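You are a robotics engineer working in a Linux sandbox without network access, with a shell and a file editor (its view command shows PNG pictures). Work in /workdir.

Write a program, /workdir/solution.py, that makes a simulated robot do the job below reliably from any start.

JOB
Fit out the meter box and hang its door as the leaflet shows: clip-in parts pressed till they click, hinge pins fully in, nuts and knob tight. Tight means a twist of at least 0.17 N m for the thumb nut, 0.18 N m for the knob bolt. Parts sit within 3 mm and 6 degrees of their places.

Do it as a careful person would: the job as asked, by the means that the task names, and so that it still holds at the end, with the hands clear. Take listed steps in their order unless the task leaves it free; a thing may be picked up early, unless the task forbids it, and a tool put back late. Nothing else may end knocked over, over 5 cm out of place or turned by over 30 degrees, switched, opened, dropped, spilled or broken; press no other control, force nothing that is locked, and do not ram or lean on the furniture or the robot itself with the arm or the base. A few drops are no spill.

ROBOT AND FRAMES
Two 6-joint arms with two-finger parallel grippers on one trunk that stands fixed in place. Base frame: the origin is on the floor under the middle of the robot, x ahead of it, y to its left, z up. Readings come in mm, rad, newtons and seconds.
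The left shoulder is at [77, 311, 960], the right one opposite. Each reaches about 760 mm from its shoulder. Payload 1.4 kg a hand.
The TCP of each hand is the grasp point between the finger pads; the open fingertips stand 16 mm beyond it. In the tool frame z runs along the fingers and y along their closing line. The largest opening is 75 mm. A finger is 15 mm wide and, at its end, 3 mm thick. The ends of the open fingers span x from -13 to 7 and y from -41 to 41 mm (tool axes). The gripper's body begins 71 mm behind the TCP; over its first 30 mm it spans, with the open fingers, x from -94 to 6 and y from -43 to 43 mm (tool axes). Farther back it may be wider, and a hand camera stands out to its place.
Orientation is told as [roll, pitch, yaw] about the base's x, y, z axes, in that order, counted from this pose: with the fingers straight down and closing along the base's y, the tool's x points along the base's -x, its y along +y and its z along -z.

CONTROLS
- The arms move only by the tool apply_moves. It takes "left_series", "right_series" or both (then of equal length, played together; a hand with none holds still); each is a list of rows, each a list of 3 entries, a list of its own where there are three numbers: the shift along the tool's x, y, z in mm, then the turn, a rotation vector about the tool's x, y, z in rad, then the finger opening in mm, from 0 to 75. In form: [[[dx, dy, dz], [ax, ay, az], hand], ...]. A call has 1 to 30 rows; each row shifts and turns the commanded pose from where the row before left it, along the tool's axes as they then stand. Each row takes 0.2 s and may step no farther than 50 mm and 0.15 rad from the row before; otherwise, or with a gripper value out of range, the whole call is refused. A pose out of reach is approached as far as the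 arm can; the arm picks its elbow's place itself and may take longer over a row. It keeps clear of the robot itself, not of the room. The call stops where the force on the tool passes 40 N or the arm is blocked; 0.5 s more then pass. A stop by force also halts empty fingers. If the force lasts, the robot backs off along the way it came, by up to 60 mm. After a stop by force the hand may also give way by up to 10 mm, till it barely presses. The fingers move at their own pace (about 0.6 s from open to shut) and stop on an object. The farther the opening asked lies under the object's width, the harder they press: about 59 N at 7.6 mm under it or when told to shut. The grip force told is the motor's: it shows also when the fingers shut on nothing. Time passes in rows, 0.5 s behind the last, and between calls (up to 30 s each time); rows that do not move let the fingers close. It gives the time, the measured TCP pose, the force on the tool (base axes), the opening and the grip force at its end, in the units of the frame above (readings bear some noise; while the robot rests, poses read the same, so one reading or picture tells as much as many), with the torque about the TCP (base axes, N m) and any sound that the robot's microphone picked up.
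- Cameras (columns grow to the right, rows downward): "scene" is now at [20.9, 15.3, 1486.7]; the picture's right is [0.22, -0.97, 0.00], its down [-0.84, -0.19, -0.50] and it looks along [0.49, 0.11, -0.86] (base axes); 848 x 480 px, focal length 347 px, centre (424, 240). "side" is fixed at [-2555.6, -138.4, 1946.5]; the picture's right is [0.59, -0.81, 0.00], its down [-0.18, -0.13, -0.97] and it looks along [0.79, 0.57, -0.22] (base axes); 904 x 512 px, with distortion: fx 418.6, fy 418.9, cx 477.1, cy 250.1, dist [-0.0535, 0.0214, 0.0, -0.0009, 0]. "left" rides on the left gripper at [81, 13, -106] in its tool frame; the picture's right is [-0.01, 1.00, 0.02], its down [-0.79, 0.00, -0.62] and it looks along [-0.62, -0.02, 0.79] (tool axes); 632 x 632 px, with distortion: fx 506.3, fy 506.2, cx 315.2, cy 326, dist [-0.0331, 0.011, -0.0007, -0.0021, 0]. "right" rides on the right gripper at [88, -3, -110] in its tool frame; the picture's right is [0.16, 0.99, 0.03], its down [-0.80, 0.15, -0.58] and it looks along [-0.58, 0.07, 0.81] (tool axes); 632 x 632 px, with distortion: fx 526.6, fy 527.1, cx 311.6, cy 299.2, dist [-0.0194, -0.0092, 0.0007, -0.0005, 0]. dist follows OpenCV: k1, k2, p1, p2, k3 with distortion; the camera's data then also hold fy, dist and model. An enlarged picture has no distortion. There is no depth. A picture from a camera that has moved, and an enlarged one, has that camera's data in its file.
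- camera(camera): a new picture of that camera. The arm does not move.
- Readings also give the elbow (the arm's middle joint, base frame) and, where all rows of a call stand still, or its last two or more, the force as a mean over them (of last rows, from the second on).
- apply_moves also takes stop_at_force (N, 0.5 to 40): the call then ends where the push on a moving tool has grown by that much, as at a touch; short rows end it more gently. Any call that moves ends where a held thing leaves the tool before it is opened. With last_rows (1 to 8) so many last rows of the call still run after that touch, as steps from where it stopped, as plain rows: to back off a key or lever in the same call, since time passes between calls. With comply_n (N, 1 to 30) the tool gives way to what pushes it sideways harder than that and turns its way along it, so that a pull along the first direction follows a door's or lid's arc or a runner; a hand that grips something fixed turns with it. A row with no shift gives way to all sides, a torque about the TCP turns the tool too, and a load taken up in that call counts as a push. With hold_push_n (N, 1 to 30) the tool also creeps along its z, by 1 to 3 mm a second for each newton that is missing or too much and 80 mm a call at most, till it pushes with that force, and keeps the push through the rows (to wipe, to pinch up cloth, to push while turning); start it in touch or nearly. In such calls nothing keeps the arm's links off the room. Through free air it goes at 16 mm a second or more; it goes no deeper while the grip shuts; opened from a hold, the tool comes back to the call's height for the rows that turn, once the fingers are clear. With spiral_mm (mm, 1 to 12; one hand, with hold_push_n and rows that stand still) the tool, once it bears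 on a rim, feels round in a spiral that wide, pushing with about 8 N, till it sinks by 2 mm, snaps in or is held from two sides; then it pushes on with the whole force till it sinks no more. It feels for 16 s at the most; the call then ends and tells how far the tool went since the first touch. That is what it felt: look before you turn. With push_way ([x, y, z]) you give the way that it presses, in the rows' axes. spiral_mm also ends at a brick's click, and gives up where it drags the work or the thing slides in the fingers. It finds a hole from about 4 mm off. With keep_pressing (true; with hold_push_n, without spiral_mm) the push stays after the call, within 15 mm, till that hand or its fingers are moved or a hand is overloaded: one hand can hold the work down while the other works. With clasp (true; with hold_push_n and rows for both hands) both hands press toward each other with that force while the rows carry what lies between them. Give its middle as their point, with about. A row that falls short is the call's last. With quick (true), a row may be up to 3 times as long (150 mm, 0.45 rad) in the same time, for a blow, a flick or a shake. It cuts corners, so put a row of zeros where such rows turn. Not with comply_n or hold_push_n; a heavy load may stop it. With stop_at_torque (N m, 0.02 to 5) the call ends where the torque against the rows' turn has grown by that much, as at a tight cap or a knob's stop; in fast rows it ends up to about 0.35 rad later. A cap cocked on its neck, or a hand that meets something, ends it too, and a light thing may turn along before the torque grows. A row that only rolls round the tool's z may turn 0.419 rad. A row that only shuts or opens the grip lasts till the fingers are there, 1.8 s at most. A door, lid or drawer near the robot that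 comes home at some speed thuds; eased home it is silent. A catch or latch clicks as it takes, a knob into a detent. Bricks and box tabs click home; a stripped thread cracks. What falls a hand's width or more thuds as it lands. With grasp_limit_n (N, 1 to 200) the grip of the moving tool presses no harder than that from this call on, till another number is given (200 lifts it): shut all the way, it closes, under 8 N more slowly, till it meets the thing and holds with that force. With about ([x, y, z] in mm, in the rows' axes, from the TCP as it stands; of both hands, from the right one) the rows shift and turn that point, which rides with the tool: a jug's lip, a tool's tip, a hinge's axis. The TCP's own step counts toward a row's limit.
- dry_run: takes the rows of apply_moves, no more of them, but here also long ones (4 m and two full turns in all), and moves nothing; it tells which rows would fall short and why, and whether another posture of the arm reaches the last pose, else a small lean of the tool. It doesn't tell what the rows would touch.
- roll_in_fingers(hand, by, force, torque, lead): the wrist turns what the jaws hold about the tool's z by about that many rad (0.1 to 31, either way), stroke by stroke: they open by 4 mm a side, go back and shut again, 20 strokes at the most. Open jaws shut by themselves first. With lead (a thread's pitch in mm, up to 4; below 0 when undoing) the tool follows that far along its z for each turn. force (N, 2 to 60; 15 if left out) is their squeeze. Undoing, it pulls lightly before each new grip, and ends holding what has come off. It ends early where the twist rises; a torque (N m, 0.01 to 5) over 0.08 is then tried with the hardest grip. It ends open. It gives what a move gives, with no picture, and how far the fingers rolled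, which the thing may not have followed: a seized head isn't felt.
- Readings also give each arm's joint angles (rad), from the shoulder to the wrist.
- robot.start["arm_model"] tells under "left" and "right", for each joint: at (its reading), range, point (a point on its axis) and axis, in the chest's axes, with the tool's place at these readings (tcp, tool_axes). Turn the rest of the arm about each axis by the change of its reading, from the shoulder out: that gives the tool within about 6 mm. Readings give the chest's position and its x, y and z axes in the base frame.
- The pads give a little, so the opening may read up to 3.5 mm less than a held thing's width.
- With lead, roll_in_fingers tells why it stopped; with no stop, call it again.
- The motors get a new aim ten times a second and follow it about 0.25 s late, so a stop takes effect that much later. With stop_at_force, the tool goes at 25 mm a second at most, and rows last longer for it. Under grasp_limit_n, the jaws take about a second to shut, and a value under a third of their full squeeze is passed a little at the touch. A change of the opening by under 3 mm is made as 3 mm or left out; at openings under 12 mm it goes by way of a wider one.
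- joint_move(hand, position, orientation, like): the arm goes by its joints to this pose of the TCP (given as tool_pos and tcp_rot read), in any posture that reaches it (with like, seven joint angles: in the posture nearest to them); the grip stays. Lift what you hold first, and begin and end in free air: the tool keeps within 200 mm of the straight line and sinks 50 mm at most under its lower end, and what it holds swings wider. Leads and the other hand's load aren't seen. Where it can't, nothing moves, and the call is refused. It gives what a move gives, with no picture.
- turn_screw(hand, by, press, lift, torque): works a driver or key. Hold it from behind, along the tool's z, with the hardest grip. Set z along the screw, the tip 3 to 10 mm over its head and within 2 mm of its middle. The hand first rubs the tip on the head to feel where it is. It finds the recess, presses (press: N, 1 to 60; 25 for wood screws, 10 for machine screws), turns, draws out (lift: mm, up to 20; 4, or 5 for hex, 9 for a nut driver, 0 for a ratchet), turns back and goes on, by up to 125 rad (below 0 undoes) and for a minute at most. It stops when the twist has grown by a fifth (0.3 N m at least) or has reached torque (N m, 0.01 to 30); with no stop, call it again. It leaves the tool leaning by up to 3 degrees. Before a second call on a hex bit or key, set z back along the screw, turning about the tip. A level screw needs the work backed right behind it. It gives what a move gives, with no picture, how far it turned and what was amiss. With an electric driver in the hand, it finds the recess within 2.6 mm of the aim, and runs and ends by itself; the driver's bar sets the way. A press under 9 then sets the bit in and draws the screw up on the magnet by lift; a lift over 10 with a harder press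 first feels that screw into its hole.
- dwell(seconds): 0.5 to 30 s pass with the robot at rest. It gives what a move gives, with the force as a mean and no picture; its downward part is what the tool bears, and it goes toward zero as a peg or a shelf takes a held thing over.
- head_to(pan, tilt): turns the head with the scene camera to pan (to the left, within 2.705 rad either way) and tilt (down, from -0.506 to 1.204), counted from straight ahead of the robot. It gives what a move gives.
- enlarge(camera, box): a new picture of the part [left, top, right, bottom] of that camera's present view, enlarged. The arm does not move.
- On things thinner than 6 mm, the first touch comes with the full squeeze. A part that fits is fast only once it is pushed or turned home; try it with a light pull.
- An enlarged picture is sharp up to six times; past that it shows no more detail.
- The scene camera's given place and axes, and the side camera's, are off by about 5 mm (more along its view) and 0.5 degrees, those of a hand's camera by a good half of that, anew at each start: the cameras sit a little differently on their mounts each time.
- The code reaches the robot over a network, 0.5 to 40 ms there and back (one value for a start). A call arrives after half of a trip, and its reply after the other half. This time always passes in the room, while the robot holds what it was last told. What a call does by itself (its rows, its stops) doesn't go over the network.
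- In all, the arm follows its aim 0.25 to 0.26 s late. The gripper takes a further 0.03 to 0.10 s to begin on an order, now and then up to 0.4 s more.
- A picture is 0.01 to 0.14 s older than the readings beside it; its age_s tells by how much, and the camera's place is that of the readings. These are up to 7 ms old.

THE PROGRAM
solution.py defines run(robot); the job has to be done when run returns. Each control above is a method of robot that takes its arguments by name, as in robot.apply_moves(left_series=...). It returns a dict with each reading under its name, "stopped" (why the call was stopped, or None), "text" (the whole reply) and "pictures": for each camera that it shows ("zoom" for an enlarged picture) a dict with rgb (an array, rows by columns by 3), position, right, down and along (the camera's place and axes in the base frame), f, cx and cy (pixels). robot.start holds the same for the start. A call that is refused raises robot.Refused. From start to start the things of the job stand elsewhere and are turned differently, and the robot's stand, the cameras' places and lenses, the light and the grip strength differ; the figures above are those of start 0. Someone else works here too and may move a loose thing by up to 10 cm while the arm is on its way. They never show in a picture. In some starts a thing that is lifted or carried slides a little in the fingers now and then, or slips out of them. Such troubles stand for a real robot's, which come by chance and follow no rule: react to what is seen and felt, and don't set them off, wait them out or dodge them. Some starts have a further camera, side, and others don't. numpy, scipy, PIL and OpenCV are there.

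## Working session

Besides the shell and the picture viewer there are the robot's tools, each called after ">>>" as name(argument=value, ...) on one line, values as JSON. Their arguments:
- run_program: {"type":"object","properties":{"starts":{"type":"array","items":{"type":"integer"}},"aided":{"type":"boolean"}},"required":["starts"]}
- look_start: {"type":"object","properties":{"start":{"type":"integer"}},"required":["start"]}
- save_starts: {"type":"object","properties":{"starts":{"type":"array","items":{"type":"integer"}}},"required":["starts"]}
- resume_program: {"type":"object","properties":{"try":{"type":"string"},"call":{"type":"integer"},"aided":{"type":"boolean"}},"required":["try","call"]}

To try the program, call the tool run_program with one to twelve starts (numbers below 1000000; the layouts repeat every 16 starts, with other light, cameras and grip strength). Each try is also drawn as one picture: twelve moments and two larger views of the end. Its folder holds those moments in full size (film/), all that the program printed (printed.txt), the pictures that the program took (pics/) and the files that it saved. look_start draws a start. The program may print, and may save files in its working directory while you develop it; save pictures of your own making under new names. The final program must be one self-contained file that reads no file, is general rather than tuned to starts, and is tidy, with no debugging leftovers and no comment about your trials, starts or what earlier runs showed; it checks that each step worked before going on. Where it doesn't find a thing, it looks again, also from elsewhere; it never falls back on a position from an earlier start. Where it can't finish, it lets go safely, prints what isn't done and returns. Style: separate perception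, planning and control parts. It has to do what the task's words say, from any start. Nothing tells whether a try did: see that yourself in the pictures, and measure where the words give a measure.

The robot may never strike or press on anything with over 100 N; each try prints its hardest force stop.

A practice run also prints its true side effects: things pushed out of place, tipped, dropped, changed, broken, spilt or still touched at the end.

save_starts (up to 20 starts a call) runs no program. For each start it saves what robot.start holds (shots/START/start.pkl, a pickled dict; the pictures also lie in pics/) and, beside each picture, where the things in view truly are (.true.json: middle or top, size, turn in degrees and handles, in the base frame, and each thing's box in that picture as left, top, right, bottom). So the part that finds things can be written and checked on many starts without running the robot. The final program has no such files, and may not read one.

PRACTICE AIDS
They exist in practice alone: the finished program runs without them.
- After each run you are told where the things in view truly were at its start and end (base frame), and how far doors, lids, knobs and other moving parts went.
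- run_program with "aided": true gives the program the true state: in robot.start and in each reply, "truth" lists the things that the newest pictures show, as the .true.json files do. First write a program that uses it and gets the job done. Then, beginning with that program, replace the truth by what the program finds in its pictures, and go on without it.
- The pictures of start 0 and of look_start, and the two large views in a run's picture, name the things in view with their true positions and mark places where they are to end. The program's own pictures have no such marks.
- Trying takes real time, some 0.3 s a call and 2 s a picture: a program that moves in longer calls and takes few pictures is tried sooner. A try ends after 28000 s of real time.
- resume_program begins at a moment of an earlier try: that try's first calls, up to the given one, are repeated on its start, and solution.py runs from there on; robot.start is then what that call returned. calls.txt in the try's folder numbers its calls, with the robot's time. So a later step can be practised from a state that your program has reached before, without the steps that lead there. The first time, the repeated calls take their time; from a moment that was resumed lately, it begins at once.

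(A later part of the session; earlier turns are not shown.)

```bash
cd /workdir && cat src/g_planning.py
```

```text
# ======================================================================================
# Planning: grasps, places to set a part down between grasps, and ways through the air.
# ======================================================================================

HOVER, STROKE_STEP, STROKE_PLAY = 28.0, 7.5 * DEG, 12.0
PARKED = {hand: AS_READ[hand].forward((pan, -0.55, 1.85, 1.4, 0, 0)) for hand, pan in zip(HANDS, (0.6, -0.15))}
WORKING_DISTANCE, LONGEST_PULL = 470.0, 150.0
WALL_GRIPS, WALL_CONTACT = (-85, 85), {True: (FINGER_FRONT, 0, -18), False: (-6, 0, FINGERTIP)}
HIDING_PLACES = (-300, -70, 0), (-70, -70, 0), (-80, 125, 0), (80, 125, 0), (70, -70, 0), (300, -70, 0)
Grasp = collections.namedtuple("Grasp", "hand tool width")
Transfer = collections.namedtuple("Transfer", "grasp place final")


def touches(body, tool, balls, shifts):
    """For each shift of the tool, whether the balls that ride on it touch a body."""
    return (body.distance(apply(tool, balls[:, :3]) + np.asarray(shifts)[:, None]) <= balls[:, 3]).any(1)


@functools.lru_cache(maxsize=None)
def grasp_table(kind, scale):
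    """All sound grasps on a kind: the tool's poses in the part's frame, the widths and how poorly each holds.

    The same list is repeated for each turn that leaves the part alike.
    """
    body, rows, folds = Body(kind.shape, np.eye(4), scale), [], len(kind.alike)
    grid = np.array(list(itertools.product(np.linspace(-0.45, 0.45, 10), repeat=2)))
    for hold in kind.holds:
        along, height, width, middle = cross(hold.across, hold.up), hold.height, hold.width * scale, hold.middle * scale
        face = middle + grid @ np.array([along * min(hold.length, 30), hold.up * height]) * scale
        balls, angles = gripper_balls(round(width + 2)), np.arange(0, 360 / (folds if hold.across is Z else 1), 7.5) * DEG
        ways_round = (1,) if folds > 1 and hold.up is Z else (1, -1)
        for angle, way, depth in itertools.product(angles, ways_round, (0, 2, 4, 6.5, 10)):
            rotation = frame(way * hold.across, math.sin(angle) * along - math.cos(angle) * hold.up)
            tool = pose(middle - rotation @ (0, 0, FINGERTIP - depth), rotation)
            x, _, z = apply(inverse(tool), face).T
            on_pad = (z < FINGERTIP) & (z > -5) & (x < FINGER_FRONT) & (x > -6 - 0.5 * (FINGERTIP - z))
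            area = on_pad.mean() * min(hold.length, 30) * height
            if area > 25 and not touches(body, tool, balls, [0 * Z])[0]:
                cramped = sum(touches(body, tool, balls, miss * np.array([X, -X, Z]) @ rotation.T).any() for miss in (1.5, 3))
                scant = ramp(area, min(0.95 * hold.length * height, 150), 25)
                rows.append((tool, width, 2.5 * (cramped + scant) + 2 * (hold.across is Z)))
    tools, widths, flaws = map(np.array, zip(*rows))
    return (kind.alike[:, None] @ tools).reshape(-1, 4, 4), *np.tile([widths, flaws], len(kind.alike))


def lifted(tools, height, axis=Z):
    tools = np.array(tools)
    tools[..., :3, 3] += height * axis
    return tools


def way_out(tool):
    """The steepest way up that runs along the fingers' pads."""
    return unit(Z - tool[2, 1] * tool[:3, 1])


def pressing_pose(body, tool, opening):
    """From a grasp on a body, the pose in which the fingertips stand on its top, and the point where they do."""
    axis = body.pose[:3, 2]
    edge = np.clip(-60 * axis @ tool[:3, 0], -FINGER_FRONT, FINGER_FRONT), 0, FINGERTIP
    along = unit(cross(tool[:3, 1], axis))
    tool = shifted(tool, along * ((body.pose[:3, 3] - apply(tool, edge)) @ along))
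    shifts = np.arange(45, -1, -0.25)[:, None] * axis
    tool = shifted(tool, shifts[touches(body, tool, gripper_balls(round(opening)), shifts).argmax()])
    return tool, apply(tool, edge)


def room_within(home, points):
    """How far points keep from the leaflet behind the box, the wall at the bench's end, the robot's deck and its trunk."""
    x, y, z = np.moveaxis(home.local(points), -1, 0)
    room = np.minimum(np.maximum(BOARD_Y[1] + 12 + 0.2 * z - y, np.abs(x) - 300), 610 - x)
    x, y, z = np.moveaxis(points, -1, 0)
    return np.minimum.reduce([room, np.maximum(x - 175, z - 860), np.hypot(x - 60, np.maximum(np.abs(y) - 300, 0)) - 60])


class Space:
    """The room that the hands have: over the relief and within the bounds."""

    MARGINS = (0, 1, 2, 3, 4, 6, 8, 11, 15, 19, 24, 30, 38, 48)

    def __init__(self, relief, home, chains):
        self.relief, self.home, self.chains = relief, home, chains

    def balls(self, hand, opening, load=None):
        balls = gripper_balls(round(opening), self.chains[hand].camera).copy()
        balls[:, 3] += 0.015 * np.linalg.norm(balls[:, ::2] - (0, FINGERTIP), axis=1)
        if load is None:
            return balls
        points = load.world(load.shape.points[thin_out(len(load.shape.points), 200)])
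        return np.vstack([balls, np.column_stack([points, np.zeros(len(points))])])

    def clearance(self, tools, balls, steps=(-2, 0, 1, 2, 3, 5)):
        """For each tool pose, how far the balls keep from the relief (up to the last step), and from the bounds."""
        points = (balls[:, :3] @ np.swapaxes(tools[:, :3, :3], 1, 2) + tools[:, None, :3, 3]).astype(np.float32)
        cells, free = self.relief.cells(points), np.full(points.shape[:2], -999.0, np.float32)
        over = points[..., 2] - balls[:, 3].astype(np.float32) - np.float32(self.relief.bench)
        for step in steps:
            margins = np.abs(np.subtract.outer(balls[:, 3] + step, self.MARGINS)).argmin(1)
            for number in np.unique(margins):
                some = np.flatnonzero(margins == number)
                heights = self.relief.grown(self.MARGINS[number]).ravel()[cells[:, some]]
                free[:, some] = np.maximum(free[:, some], np.minimum(over[:, some] - heights / np.float32(10), step))
        return np.column_stack([free.min(1), (room_within(self.home, points) - balls[:, 3]).min(1)])

    def blindness(self, hand, tools, target, rod=0 * Z):
        """For each tool pose, from 0 to 1, how badly the hand's camera sees a point, or a rod's length there."""
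        to_eyes = tools[:, :3, :3] @ self.chains[hand].camera + tools[:, :3, 3] - target
        rays = target + np.linspace(0.08, 0.9, 50)[:, None, None] * to_eyes
        hidden = ramp((self.relief.height(rays, 1) - rays[..., 2]).max(0), -2, 4)
        grazing, end_on = ramp(unit(to_eyes)[:, 2], 0.45, 0.1), ramp(np.abs(unit(to_eyes) @ rod), 0.7, 1.0)
        return np.maximum.reduce([hidden, grazing, end_on])

    def route(self, hand, start, goal, opening, load=None):
        """Joint waypoints from one posture to another, by the lowest way that keeps clear."""
        chain, balls, steps = self.chains[hand], self.balls(hand, opening, load), (0, 3, 6, 12)
        ends = np.array([chain.forward(start), chain.forward(goal)])
        at_ends = self.clearance(ends, balls, steps)
        best, least = None, math.inf
        for between in detours(chain, ends):
            corners = [start, *between, goal]
            path = np.vstack([np.linspace(a, b, 2 + int(sweep(b - a) / 14)) for a, b in zip(corners, corners[1:])])
            tools, deck_room = chain.forward(path), chain.deck_room(path)
            away = np.linalg.norm(tools[:, None, :3, 3] - ends[:, :3, 3], axis=2)
            needed = np.minimum((at_ends - 2.5 + 0.15 * np.maximum(away - 60, 0)[..., None]).min(1), 11)
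            lack = max((needed - self.clearance(tools, balls, steps)).max(), min(*deck_room[[0, -1]], 16) - 2 - deck_room.min())
            if lack < least:
                best, least = corners, lack
            if lack <= 0:
                break
        return best if least < 8 else None

    def pose_costs(self, hand, joints, tools, opening):
        """For each tool pose, a cost: the way from a posture, and more if it is hard to reach, leans or is cramped."""
        postures, margins = self.chains[hand].solve(tools)
        costs = np.array([sweep(posture - joints) for posture in postures]) + 2e4 * np.maximum(0.16 - margins, 0)
        costs += 1e3 * ramp(tools[:, 2, 2], -0.5, 0)
        free, some = np.full(len(tools), -np.inf), np.argsort(costs)[:200]
        free[some] = self.clearance(tools[some], self.balls(hand, opening)).min(1)
        return costs + 400 * np.maximum(2 - free, 0)

    def roomy_opening(self, hand, tool, width):
        """A wide opening for a grasp that still leaves the fingers room, and that room."""
        openings = [min(width + spare, 75) for spare in (5, 7, 9, 12, 16)]
        rooms = [self.clearance(tool[None], self.balls(hand, opening)).min() for opening in openings]
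        return max(zip(openings, rooms), key=lambda pair: 0.3 * pair[0] + min(3 * pair[1], pair[1], 4.0))


def detours(chain, ends):
    """Postures to pass through between two tool poses: none, then ever higher ones, and nearer to the robot."""
    yield []
    for rise, back in sorted(itertools.product((0, 20, 45, 75, 110, 150), (0, 50, 110)), key=sum):
        height = ends[:, 2, 3].max() + rise
        ups = [chain.reach_for(lifted(end, (height - end[2, 3]) * share)) for end in ends for share in (0.5, 1)]
        backs = [chain.reach_for(shifted(chain.forward(up), -back * X)) for up in ups[1::2] if back]
        yield [ups[0], ups[1], *backs, ups[3], ups[2]]


class Planner:
    """Finds the cheapest chain of picks and puts that takes a part from where it lies to one of some places."""

    PICK_COST = 4.0

    def __init__(self, kind, scale, space, failed=()):
        self.tools, self.widths, flaws = grasp_table(kind, scale)
        self.space, self.middle, self.folds = space, kind.shape.middle * scale, len(kind.alike)
        self.slender = kind is PIN
        self.flaws = flaws + np.random.default_rng(len(failed)).uniform(0, len(failed), (2, len(flaws)))
        for grasp in failed:
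            unlike = (((self.tools[:, 2] - grasp.tool[2]) / [0.3, 0.3, 0.3, 4]) ** 2).sum(1)
            self.flaws[HANDS.index(grasp.hand)] += 2 * np.exp(-unlike) * (self.widths == grasp.width)

    def _reach_costs(self, place, approach):
        """For each hand and grasp, the cost of the postures at a place and at the start of the approach to it."""
        tools = place @ self.tools
        costs = np.full((2, len(tools)), np.inf)
        some = np.flatnonzero(tools[:, 2, 2] < -0.1)
        lean = np.arccos(-tools[some, 2, 2].clip(-1, 1))
        lean = lean ** 2 + 3 * ramp(lean, 0.95, 1.45)
        for number, hand in enumerate(HANDS):
            if norm(place[:2, 3] - ARM_BASE[hand][:2]) < 820:
                there, before = self.space.chains[hand].solve([tools[some], lifted(tools[some], 1, approach)])[1]
                margin = np.minimum(there, before + 0.02)
                costs[number, some] = np.where(margin > 0.09, 2 * ramp(margin, 0.25, 0.09) + lean, np.inf)
        return costs

    def _crowding_costs(self, place, costs, spare):
        """Adds the costs of coming close to things, with the fingers opened by `spare`, and of a poor view."""
        for (number, hand), width in itertools.product(enumerate(HANDS), np.unique(self.widths)):
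            some = np.flatnonzero(np.isfinite(costs[number]) & (self.widths == width))
            balls = self.space.balls(hand, min(width + spare, 75))
            if len(some):
                costs[number, some], before = np.inf, costs[number].copy()
                some = some[self.space.clearance(place @ self.tools[some], balls[::-5], (0,)).min(1) >= 0]
                free = self.space.clearance(place @ self.tools[some], balls).min(1)
                blind = self.space.blindness(hand, lifted(place @ self.tools[some], 15), apply(place, self.middle) + 5 * Z,
                                             self.slender * place[:3, 2])
                costs[number, some] = before[some] + np.where(free > 0, 4 * ramp(free, 4.5, 0) ** 2, np.inf) + 6 * blind
        return costs

    def first_transfer(self, start, goals, stops, approach):
        """The first pick and put of the best chain, or None.

        `stops` are places where the part may be set down; the goals are come at from a shift of `approach`.
        """
        places, approaches = [start, *goals, *stops], [HOVER * Z] + [approach] * len(goals) + [HOVER * Z] * len(stops)
        costs = np.array([self._reach_costs(*pair) for pair in zip(places, approaches)]) + self.flaws / 2
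        tilts = np.abs((np.array(places)[:, None, 2, :3] * self.tools[:, :3, 1]).sum(-1))
        costs[0] += np.where(tilts[0] < 0.65, 6 * tilts[0] ** 2, np.inf)
        costs[1 + len(goals):] += np.where(tilts[1 + len(goals):, None] < 0.1, 0, np.inf)
        by_turn, checked = costs.reshape(len(places), 2, self.folds, -1), set()
        while True:
            chain = self._cheapest_chain(by_turn.min(2).reshape(len(places), -1), len(goals))
            if not chain:
                return None
            fresh = {0, *(place for _, place in chain)} - checked
            if not fresh:
                number, index = divmod(chain[0][0], by_turn.shape[3])
                pick, put = self.tools[index::by_turn.shape[3]][by_turn[[0, chain[0][1]], number, :, index].argmin(1)]
                grasp = Grasp(HANDS[number], pick, self.widths[index])
                return Transfer(grasp, places[chain[0][1]] @ put @ inverse(pick), len(chain) == 1)
            for place in fresh:
                self._crowding_costs(places[place], costs[place], 5 if 0 < place <= len(goals) else 7)
            checked |= fresh

    def _cheapest_chain(self, costs, goal_count):
        """Pairs of grasp and place that lead from place 0 to a goal."""
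        to_go = np.full(len(costs), np.inf)
        to_go[1:1 + goal_count] = 0
        stages = []
        for _ in range(4):
            onward = costs + to_go[:, None]
            totals = costs + onward.min(0) + self.PICK_COST
            to_go = totals.min(1)
            stages.append((to_go[0], totals.argmin(1), onward))
            to_go[0] = np.inf
            if min(stage[0] for stage in stages) < to_go.min() + self.PICK_COST:
                break
        length = int(np.argmin([stage[0] for stage in stages]))
        chain, place = [], 0
        for _, grasps, onward in stages[length::-1] if np.isfinite(stages[length][0]) else []:
            chain.append((grasps[place], int(onward[:, grasps[place]].argmin())))
            place = chain[-1][1]
        return chain


def turning_stroke(kind, scale, place, space):
    """The best hand, and its tool's poses through one clockwise stroke, to turn a part about its upright axis."""
    tools, widths, flaws = grasp_table(kind, scale)
    some = (tools[:, 0, 1] > 0.999) & (tools[:, 2, 2] < -0.6) & (flaws < flaws.min() + 1.2)
    count = round(2 * math.pi / STROKE_STEP)
    turns = place @ np.array([pose(rotation=rot(-Z * k * STROKE_STEP)) for k in range(count)])
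    best, most = None, -math.inf
    for hand, (tool, flaw) in itertools.product(HANDS, zip(tools[some], flaws[some])):
        poses = turns @ tool
        good = space.chains[hand].solve([poses, lifted(poses, 15)])[1].min(0) > 0.13
        if good.sum() > 4:
            good[good] = space.clearance(poses[good], space.balls(hand, widths[0] + STROKE_PLAY)).min(1) > 0.9
            lengths = [min(np.argmin(np.append(np.roll(good, -first), False)), 25) for first in range(count)]
            first = int(np.argmax(lengths))
            merit = math.log(lengths[first] + 1) - 0.7 * flaw - 2.0 * math.acos(max(-tool[2, 2], 0) - 1e-9)
            if lengths[first] > 4 and merit > most:
                best, most = (hand, np.roll(poses, -first, 0)[:lengths[first]], widths[0]), merit
    return best


def next_aim(tries, sight):
    """Where to aim across a seat, given pairs of an earlier aim and the spot where the part then came to a stop.

    The seat is sought near its middle, farther along the line of sight, and away from the spots tried in vain.
    """
    if not tries:
        return np.zeros(3)
    aims, stops = np.swapaxes(tries, 0, 1)
    spots = np.array(list(itertools.product(*[np.linspace(-4, 4, 33)] * 2, [0])))
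    spread_out = np.sum(spots @ np.linalg.inv(1.2 * np.eye(3) + 4 * np.outer(sight, sight)) * spots, 1)
    untried = np.prod(1 - 0.7 * np.exp(-np.sum((spots[:, None] - stops) ** 2, 2) / 1.2), 1)
    return spots[np.argmax(np.exp(-spread_out / 2) * untried)] - (stops - aims).clip(-3, 3).sum(0) / (len(aims) + 2)


def resting_places(kind, box, relief, near, stands=None):
    """Ways to set a part down on free spots of the board: before each arm, between them and near a point."""
    top = box.world((0, 0, BOARD_TOP))[2]
    flat = np.abs(relief.bench + relief.grown(0) / 10 - top) < 1
    room = cv2.distanceTransform(flat.astype(np.uint8), cv2.DIST_L2, 3)[::4, ::4]
    spots = np.moveaxis(np.indices(room.shape), 0, -1) * 4 + relief.CORNER
    radius = kind.shape.radius * box.scale
    places = []
    for wish in ((450, 250), (400, 110), (340, 0), (400, -110), (450, -250), near[:2]):
        cost = np.linalg.norm(spots - wish, axis=2) - 6 * np.minimum(room, radius + 30) + 1e4 * (room < radius + 4)
        best = np.unravel_index(cost.argmin(), cost.shape)
        if cost[best] > 5e3 or any(norm(place[:2, 3] - spots[best]) < 40 for place in places):
            continue
        for rest, yaw in itertools.product(stands or kind.stands, np.arange(0, 360, 30)):
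            if abs(rest[2, 2]) > 0.9 and yaw * len(kind.alike) >= 360:
                continue
            body = Body(kind.shape, pose(rotation=rot(Z * yaw * DEG) @ rest), box.scale)
            places.append(shifted(body.pose, np.append(spots[best] - body.middle[:2], top - body.corners[:, 2].min())))
    return places


def wide_resting_places(kind, box, home, relief):
    """Ways to lay the fuse board or the door down so that it lies firm: on the board, or across the box's rim."""
    corners = kind.shape.pieces[0].corners[:4] * box.scale
    outline = np.vstack([np.linspace(a, b, int(norm(b - a) / 3)) for a, b in zip(corners, np.roll(corners, -1, 0))])
    inside = np.vstack([outline[::4] * share for share in np.linspace(0.1, 1, 10)])
    spots = np.array(list(itertools.product(range(350, 651, 30), range(-450, 541, 30), [0])))
    places = []
    for yaw, level in itertools.product(np.arange(0, 180, 15) * DEG + yaw_of(box.pose), (BOARD_TOP, RIM)):
        turn, height = rot(Z * yaw), box.world((0, 0, level))[2]
        tops = relief.height(spots[:, None] + inside @ turn.T, 8).max(1)
        for spot in spots[np.abs(tops - height) < 1]:
            rim = spot + outline @ turn.T
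            feet = rim[relief.height(rim, 1) > height - 1, :2].astype(np.float32)
            if len(feet) > 2 and cv2.pointPolygonTest(cv2.convexHull(feet), spot[:2].tolist(), True) > 22:
                if room_within(home, rim + height * Z).min() > 5:
                    places += [pose(spot + height * Z, turn @ rot(Z * half)) for half in (0, math.pi)]
    return places


def wall_pose(chain, box, x, pulling):
    """A pose in which the shut fingers hook behind the box's front wall, or else point at its face."""
    spot = box.world((x, -100.4, RIM) if pulling else (x, -102, 30))
    outward = unit(chain.outward(spot) + (0 if pulling else 2) * box.pose[:3, 1])
    angles = np.array(list(itertools.product(np.arange(0.1, 0.9, 0.03), [0]) if pulling
                           else itertools.product(np.arange(0.9, 1.1, 0.03), np.arange(0, 0.7, 0.1))))
    turns = [rot(math.copysign(slant, x) * Z) @ frame(-box.pose[:3, 0], math.sin(lean) * outward - math.cos(lean) * Z)
             for lean, slant in angles]
    tools = [pose(spot - turn @ WALL_CONTACT[pulling], turn) for turn in turns]
    margins = chain.solve([tools, lifted(tools, 20)])[1].min(0)
    return tools[np.argmax(np.minimum(margins, 0.14) - 0.01 * angles.sum(1))]


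def viewing_poses(mount, box, spot, distance):
    """Many tool poses from which a hand's camera looks at a spot from about a distance, and from a safe height."""
    random, tools = np.random.default_rng(0), []
    for _ in range(2500):
        rotation = rot(Z * random.uniform(-1.9, 1.9)) @ rot(np.append(random.uniform(-0.6, 0.6, 2), 0)) @ TOOL_DOWN
        sight = apply(mount, distance * random.uniform((-0.1, -0.1, 0.8), (0.1, 0.1, 1.2)) - 35 * Y)
        tools.append(pose(spot - rotation @ sight, rotation))
    return np.array([tool for tool in tools if tool[2, 3] > box.world((0, 0, RIM))[2] + 0.5 * distance - 85])


def unlike_postures(chain, tools, count):
    """Of the tool poses that are well within reach, up to so many postures that are as unlike as can be."""
    joints, margins = chain.solve(tools.reshape(-1, 4, 4))
    joints, chosen = joints[margins > 0.22], []
    for _ in range(min(count, len(joints))):
        distances = np.linalg.norm((joints[:, None] - (chosen or [np.median(joints, 0)])) * [2, 2, 1, 1, 1, 0.5], axis=2)
        chosen.append(joints[distances.min(1).argmax() if chosen else distances.argmin()])
    return chosen
```

```bash
cd /workdir && cat src/h_control.py; cat src/a_geometry.py
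```

```text
# ======================================================================================
# Control, part 1: moving the soft arms.  Each joint acts as a spring with friction, so the
# commanded pose is set ahead of the wanted one by what friction, load and push will take.
# ======================================================================================

Waypoint = collections.namedtuple("Waypoint", "joints torques")


def eased(count):
    """Shares of a way, one for each row, that start and end gently."""
    t = np.arange(1, count + 1) / count
    return t - 0.85 * np.sin(2 * math.pi * t) / (2 * math.pi)


def hitch(reply):
    """Why a call was stopped or fell short, if it did."""
    return reply["stopped"] or next((line for line in reply["text"].splitlines() if "out of reach" in line), None)


class Arm:
    def __init__(self, robot, hand, calibration):
        self.robot, self.hand, self.calibration = robot, hand, calibration
        self.command, self.calls, self.clicked = None, 0, False
        self.note(robot.start)
        self.opening = min(self.width, 75.0)
        self.target, self.torques = self.joints, np.zeros(6)
        self.part, self.load, self.pinched, self.weight, self.grip = None, None, None, 0.0, 0.0

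    def note(self, reply):
        """Takes this arm's readings from a reply; after a stop the commanded pose is no longer known."""
        read = pose_from_reading(reply[self.hand + "_tool_pos"], reply[self.hand + "_tcp_rot"])
        self.calls += 1
        if self.command is None or hitch(reply):
            self.command, self.calls = read, math.inf
        self.note_pose(read)
        self.width, self.twist = reply[self.hand + "_gripper_width"], reply[self.hand + "_wrist_torque"][2]
        self.angles = list(reply[self.hand + "_joint angles"])
        self.listen(reply)

    def listen(self, reply):
        """A clip-in part snaps as it goes home, and pops if it comes out again."""
        for sound in re.findall(r"\b(?:snap|pop)\b", " ".join(re.findall("heard.*", reply["text"]))):
            self.clicked = sound == "snap"

    def note_pose(self, read):
        reading, aim = AS_READ[self.hand].solve([read, self.command])[0]
        self.posture = Posture(reading, aim - reading)

    @property
    def chain(self):
        return self.calibration.chain(self.hand)

    @property
    def joints(self):
        return self.posture.reading + self.calibration.error(self.hand, self.posture)

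    @property
    def tool(self):
        return self.chain.forward(self.joints)

    @property
    def held(self):
        return self.load.at(self.tool @ self.load.pose)

    def take(self, part, place):
        """Notes that a part now rides in the fingers, at a pose in the tool's frame."""
        self.weight, self.grip, self.clicked = part.kind.weight * part.body.scale ** 3, self.width, False
        self.part, self.load, part.body = part, part.body.at(place), None
        self.pinched = apply(inverse(place), PAD_MIDDLE)

    def drop(self):
        self.part.trace, self.part.hunch = self.held, None
        part, self.part, self.load, self.weight = self.part, None, None, 0.0
        self.target, self.torques = self.joints, np.zeros(6)
        return part

    def get_in_step(self, only_if_lost=False):
        """Sets the commanded pose anew, in free air, if it is lost or its reckoning may have drifted."""
        if self.calls == math.inf or self.calls > 12 and not only_if_lost:
            with contextlib.suppress(self.robot.Refused):
                reply = self.robot.joint_move(hand=self.hand, position=self.command[:3, 3].tolist(),
                                              orientation=angles_of(self.command), like=self.angles)
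                self.calls = 0
                self.note(reply)
            self.target, self.torques = self.joints, np.zeros(6)

    def burden(self, joints):
        """The torques that it takes to bear the load."""
        return self.chain.torques(joints, self.weight * Z, self.load.middle) if self.part else 0.0

    def rows(self, waypoints):
        """The rows of apply_moves that lead through the waypoints."""
        rows, chain, reached = [], AS_READ[self.hand], self.joints
        heading = np.clip(self.posture.lead / friction(reached), -1, 1)
        error, last = reached - self.posture.reading, chain.solve(self.command)[0]
        for joints, torques in waypoints:
            moving = np.abs(joints - reached) > 0.05 * DEG
            heading, reached = np.where(moving, np.sign(joints - reached), heading), np.where(moving, joints, reached)
            lead = heading * friction(joints) + (torques + self.burden(joints)) / STIFFNESS
            error = self.calibration.error(self.hand, Posture(joints - error, lead))
            aim = np.clip(joints - error + lead, JOINT_LOW + 0.02, JOINT_HIGH - 0.02)
            aim[2] = max(aim[2], FOREARM_BEND + LEAST_BEND)
            distance, angle = gap(self.command, chain.forward(aim))
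            count = 1 + int(max(distance / 46, angle / 0.138))
            for step in range(1, count + 1):
                change = inverse(self.command) @ chain.forward(last + (aim - last) * step / count)
                shift, turn = change[:3, 3].round(1), rotvec(change).round(3)
                rows.append([shift.tolist(), turn.tolist(), self.opening])
                self.command = self.command @ pose(shift, rot(turn))
            last, self.target, self.torques = aim, joints, torques
        return rows

    def waypoint(self, tool, force=(0, 0, 0), at=None):
        """The tool at a pose, exerting a force at a point (else at the TCP)."""
        joints, margin = self.chain.solve(tool)
        if margin < 0:
            raise Trouble("a pose is out of reach")
        return Waypoint(joints, self.chain.torques(joints, force, 0 * Z if at is None else apply(inverse(tool), at)))

    def line(self, goal, *push, speed=40.0, start=None):
        """Waypoints straight to a tool pose, building up a push on the way (see `waypoint`)."""
        start, end = start or Waypoint(self.target, self.torques), self.waypoint(goal, *push)
        first = self.chain.forward(start.joints)
        distance, angle = gap(first, goal)
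        strain = np.abs((end.torques - start.torques) / STIFFNESS).max()
        shares = eased(min(2 + int(max(distance, 150 * angle, 200 * strain) / (0.2 * speed)), 26))
        joints = self.chain.solve([blend(first, goal, share) for share in shares])[0]
        return [Waypoint(q, start.torques + share * (end.torques - start.torques)) for q, share in zip(joints, shares)]

    def arc(self, tool, about, angle, force=(0, 0, 0)):
        """Waypoints that turn the tool about an upright axis, exerting a force there."""
        shares = eased(2 + int(abs(angle) / 0.2))
        return [self.waypoint(turned(tool, share * angle * Z, about), force, about) for share in shares]

    def follow(self, path):
        drive({self: path + path[-1:]})

    def glide(self, goal, *push, **options):
        self.follow(self.line(goal, *push, **options))

    def home_in(self, goal, tolerance, back=Z):
        """Goes to a pose. Each landing scatters, so one that is off is made anew from a little way back."""
        aim = goal
        self.glide(aim, speed=25)
        for attempt in range(5):
            miss = (self.tool - goal)[:3, 3]
            if norm(miss) > tolerance * (1 + 0.15 * attempt):
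                aim = shifted(aim, -miss.clip(-4, 4) / (attempt + 1.7))
                path = self.line(shifted(aim, 9 * back))
                self.follow(path + self.line(aim, speed=15, start=path[-1]))

    def fly(self, corners):
        """Goes through joint postures at a steady pace."""
        lengths = np.cumsum([0] + [sweep(b - a) + 1e-6 for a, b in zip(corners, corners[1:])])
        marks = np.union1d(lengths[1:], lengths[-1] * eased(3 + int(lengths[-1] / (25 if self.weight > 1 else 36))))
        path = np.column_stack([np.interp(marks, lengths, column) for column in np.transpose(corners)])
        self.calibration.wander(self.hand, lengths[-1])
        drive({self: [Waypoint(joints, np.zeros(6)) for joints in path]})

    def rise(self, height):
        self.fly([self.target, self.chain.reach_for(lifted(self.tool, height))])

    def set_fingers(self, opening):
        self.opening = float(np.clip(opening, 0, 75))
        reply = self.robot.apply_moves(**{self.hand + "_series": self.rest(2)})
        self.note(reply)
        self.get_in_step(only_if_lost=True)
        if reply["stopped"]:
            raise Trouble(reply["stopped"])

    def rest(self, count):
        return [[[0, 0, 0], [0, 0, 0], self.opening]] * count


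def drive(paths):
    """Takes one arm, or both together, through waypoints."""
    series, robot = {arm: arm.rows(path) for arm, path in paths.items()}, next(iter(paths)).robot
    count = max(len(rows) for rows in series.values())
    series = {arm.hand + "_series": rows + arm.rest(count - len(rows)) for arm, rows in series.items()}
    for first in range(0, count, 30):
        reply = robot.apply_moves(**{name: rows[first:first + 30] for name, rows in series.items()})
        for arm in paths:
            arm.note(reply)
            if hitch(reply):
                arm.target, arm.torques = arm.joints, np.zeros(6)
        if hitch(reply):
            raise Trouble(hitch(reply))
"""Fits out the meter box and hangs its door.

Perception fits solid models of the kit to the edges in the cameras' pictures, which also calibrates the arms.
Planning picks grasps, places to regrasp and ways through the air. Control moves the soft arms, fits the parts
in the leaflet's order, checks each step and recovers from trouble.
"""

import collections
import contextlib
import copy
import functools
import itertools
import math
import re

import cv2
import numpy as np
from scipy import ndimage

# ======================================================================================
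# Geometry.  Lengths are in mm, angles in rad; a pose is a 4 x 4 matrix.
# ======================================================================================

X, Y, Z = np.eye(3)
DEG = math.pi / 180


def norm(v):
    return float(np.linalg.norm(v))


def unit(v):
    v = np.asarray(v, float)
    return v / np.sqrt((v * v).sum(-1, keepdims=True) + 1e-24)


def cross(a, b):
    a, b = np.asarray(a, float), np.asarray(b, float)
    return a[..., [1, 2, 0]] * b[..., [2, 0, 1]] - a[..., [2, 0, 1]] * b[..., [1, 2, 0]]


def wrap(angle, period=2 * math.pi):
    return (angle + period / 2) % period - period / 2


def rot(vector):
    """Rotation matrix of a rotation vector."""
    return cv2.Rodrigues(np.asarray(vector, float))[0]


def spin(axis, angles):
    """Rotation matrices about a unit axis, for one angle or a stack of them."""
    k, angles = cross(np.eye(3), axis), np.asarray(angles)[..., None, None]
    return np.eye(3) + np.sin(angles) * k + (1 - np.cos(angles)) * (k @ k)


def rotvec(matrix):
    """Rotation vector of a rotation matrix."""
    m = np.asarray(matrix, float)[:3, :3]
    v = np.array([m[2, 1] - m[1, 2], m[0, 2] - m[2, 0], m[1, 0] - m[0, 1]]) / 2
    sine, cosine = norm(v), (np.trace(m) - 1) / 2
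    if cosine < -0.999:
        axis = unit((m + m.T - 2 * cosine * np.eye(3))[np.argmax(np.diag(m))])
        return axis * math.copysign(math.atan2(sine, cosine), axis @ v)
    return v if sine < 1e-9 else v * math.atan2(sine, cosine) / sine


def pose(position=(0, 0, 0), rotation=None):
    t = np.eye(4)
    t[:3, 3] = position
    if rotation is not None:
        t[:3, :3] = rotation
    return t


def inverse(t):
    return pose(-t[:3, :3].T @ t[:3, 3], t[:3, :3].T)


def apply(t, points):
    return np.asarray(points, float) @ t[:3, :3].T + t[:3, 3]


def shifted(t, offset):
    """The pose moved by an offset given in the outer frame."""
    return pose(t[:3, 3] + offset, t[:3, :3])


def turned(t, vector, about):
    """The pose turned by a rotation vector about a point, both in the outer frame."""
    r = rot(vector)
    return pose(about + r @ (t[:3, 3] - about), r @ t[:3, :3])


def blend(a, b, share):
    turn = rotvec(a[:3, :3].T @ b[:3, :3])
    return pose(a[:3, 3] + share * (b[:3, 3] - a[:3, 3]), a[:3, :3] @ rot(share * turn))


def gap(a, b):
    """Distance and angle between two poses."""
    return norm(a[:3, 3] - b[:3, 3]), norm(rotvec(a[:3, :3].T @ b[:3, :3]))


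def yaw_of(t):
    return math.atan2(t[1, 0], t[0, 0])


def swing(a, b):
    """The smallest rotation that takes direction a to direction b."""
    a, b = unit(a), unit(b)
    axis = cross(a, b)
    if norm(axis) < 1e-9 and a @ b < 0:
        return rot(math.pi * unit(cross(a, X if abs(a[0]) < 0.9 else Y)))
    return rot(unit(axis) * math.atan2(norm(axis), a @ b))


def frame(y_axis, z_axis):
    """Rotation with the given z axis and a y axis as near as can be to the given one."""
    z = unit(z_axis)
    x = unit(cross(y_axis, z))
    return np.column_stack([x, cross(z, x), z])


# ======================================================================================
# Arm kinematics.  Joints are counted alike for both arms, as the right one reads them.
# ======================================================================================

HANDS = ("left", "right")
TOOL_DOWN = np.diag([-1.0, 1.0, -1.0])
ARM_BASE = {"left": np.array([60.0, 300.0, 960.0]), "right": np.array([60.0, -300.0, 960.0])}
SHOULDER_OUT, UPPER_ARM, FOREARM, WRIST_LINK = 20.0, 264.0, 252.24, 74.0
FOREARM_BEND, LEAST_BEND = 0.2402, 0.12
TCP_FROM_WRIST = np.array([44.0, 0.0, 166.3])
JOINT_LOW = np.array([-2.58, -1.535, 0.035, -1.535, -1.535, -2.059])
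JOINT_HIGH = np.array([2.58, 2.059, 3.054, 1.535, 1.535, 2.059])
STIFFNESS = np.array([80e3, 80e3, 80e3, 10e3, 10e3, 10e3])
HAND_WEIGHT, HAND_MIDDLE = 8.8, (-39.0, 0.0, -96.0)
DECK_EDGE, DECK_BERTHS = (165.0, 845.0), (58.0, 48.0, 29.0)


def friction(joints):
    """How far each joint's command has to lead before the joint moves."""
    return np.array([0.28, 0.52 + 0.62 * abs(math.sin(joints[1])), 0.35, 0.35, 0.42, 0.34]) * DEG


def sweep(turns):
    """About how far the gripper's outermost points go with these turns of the joints."""
    return norm(turns * [500, 450, 300, 220, 180, 200])


class Chain:
    """An arm's links on a base; `offset` is how far its joints truly stand beyond their readings."""

    def __init__(self, base, offset=np.zeros(6), camera=(88, 0, -110)):
        self.base, self.offset, self.camera = base, offset, camera

    def frames(self, q):
        """For a posture, or a stack of them: a point on each joint's axis, these axes, and the tool's pose."""
        q1, q2, q3, q4, q5, q6 = np.moveaxis(q, -1, 0)
        plane = self.base[:3, :3] @ spin(Z, q1)
        upper, fore, wrist = plane @ spin(Y, [q2, q2 + q3 - FOREARM_BEND, q2 + q3 + q4])
        hand, (out, side, up) = wrist @ spin(X, q5) @ spin(Z, q6), np.moveaxis(plane, -1, 0)
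        links = 0 * up, SHOULDER_OUT * out, UPPER_ARM * upper @ Z, FOREARM * fore @ Z, WRIST_LINK * wrist @ Z, 0 * up
        points, tool = self.base[:3, 3] + np.cumsum(np.stack(links, -2), -2), np.zeros(q1.shape + (4, 4))
        tool[..., :3, :3], tool[..., :3, 3], tool[..., 3, 3] = hand, points[..., -1, :] + hand @ TCP_FROM_WRIST, 1
        return points, np.stack([up, side, side, side, wrist @ X, hand @ Z], -2), tool

    def deck_room(self, q):
        """How much nearer to its deck the robot, which goes by the readings, lets the wrist's motors and the camera come."""
        points, _, tool = self.frames(q - self.offset)
        points[..., 5, :] = tool[..., :3, :3] @ self.camera + tool[..., :3, 3]
        beyond = points[..., 3:, ::2] - DECK_EDGE
        return (np.linalg.norm(np.maximum(beyond, 0), axis=-1) + np.minimum(beyond.max(-1), 0) - DECK_BERTHS).min(-1)

    def forward(self, q):
        return self.frames(q)[2]

    def torques(self, q, force, at):
        """The joints' torques that exert a force at a point, which is given in the tool's frame."""
        points, axes, tool = self.frames(q)
        return cross(axes, apply(tool, at) - points) @ force

    def solve(self, tools):
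        """Joints for a stack of tool poses, and their margin to the joints' limits (rad), to full stretch or the deck (dm)."""
        tools = inverse(self.base) @ np.asarray(tools)
        r = tools[..., :3, :3]
        wrist = tools[..., :3, 3] - r @ TCP_FROM_WRIST
        q1 = np.arctan2(wrist[..., 1], wrist[..., 0])
        c, s = np.cos(q1)[..., None], np.sin(q1)[..., None]
        out, side = c * r[..., 0, :] + s * r[..., 1, :], c * r[..., 1, :] - s * r[..., 0, :]
        pitch = wrap(np.arctan2(out[..., 2], r[..., 2, 2]) - 2.0) + 2.0
        q5 = -np.arcsin(np.clip(side[..., 2], -1, 1))
        q6 = np.arctan2(side[..., 0], side[..., 1])
        far = np.hypot(wrist[..., 0], wrist[..., 1]) - SHOULDER_OUT - WRIST_LINK * np.sin(pitch)
        high = wrist[..., 2] - WRIST_LINK * np.cos(pitch)
        cosine = (far ** 2 + high ** 2 - UPPER_ARM ** 2 - FOREARM ** 2) / (2 * UPPER_ARM * FOREARM)
        bend = np.arccos(np.clip(cosine, -1, 1))
        q2 = np.arctan2(far, high) - np.arctan2(FOREARM * np.sin(bend), UPPER_ARM + FOREARM * np.cos(bend))
        q3 = bend + FOREARM_BEND
        q = np.stack([q1, q2, q3, pitch - q2 - q3, q5, q6], -1)
        slack = (UPPER_ARM + FOREARM) * math.cos((LEAST_BEND + max(self.offset[2], 0)) / 2) - np.hypot(far, high)
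        low, high = JOINT_LOW + np.maximum(self.offset, 0), JOINT_HIGH + np.minimum(self.offset, 0)
        margin = np.array(np.minimum(np.minimum(q - low, high - q).min(-1), slack / 100))
        near = (margin > 0) & (wrist[..., 0] < 300)
        if near.any():
            margin[near] = np.minimum(margin[near], self.deck_room(q[near]) / 100)
        return q, margin

    def outward(self, point):
        return unit((point - self.base[:3, 3]) * [1, 1, 0])

    def reach_for(self, tool):
        """Joints for a tool pose, leaning the tool outward about its TCP if it is out of reach."""
        side, leans = cross(self.outward(tool[:3, 3]), Z), np.arange(0, 0.7, 0.02)
        joints, margins = self.solve([turned(tool, lean * side, tool[:3, 3]) for lean in leans])
        return np.clip(joints[np.argmax(np.minimum(margins, 0.1) - 0.05 * leans)], JOINT_LOW + 0.05, JOINT_HIGH - 0.05)


AS_READ = {hand: Chain(pose(ARM_BASE[hand])) for hand in HANDS}


def pose_from_reading(position, angles):
    roll, pitch, yaw = angles
    return pose(position, rot(yaw * Z) @ rot(pitch * Y) @ rot(roll * X) @ TOOL_DOWN)


def angles_of(tool):
    r = tool[:3, :3] @ TOOL_DOWN
    return [math.atan2(r[2, 1], r[2, 2]), -math.asin(np.clip(r[2, 0], -1, 1)), math.atan2(r[1, 0], r[0, 0])]
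```

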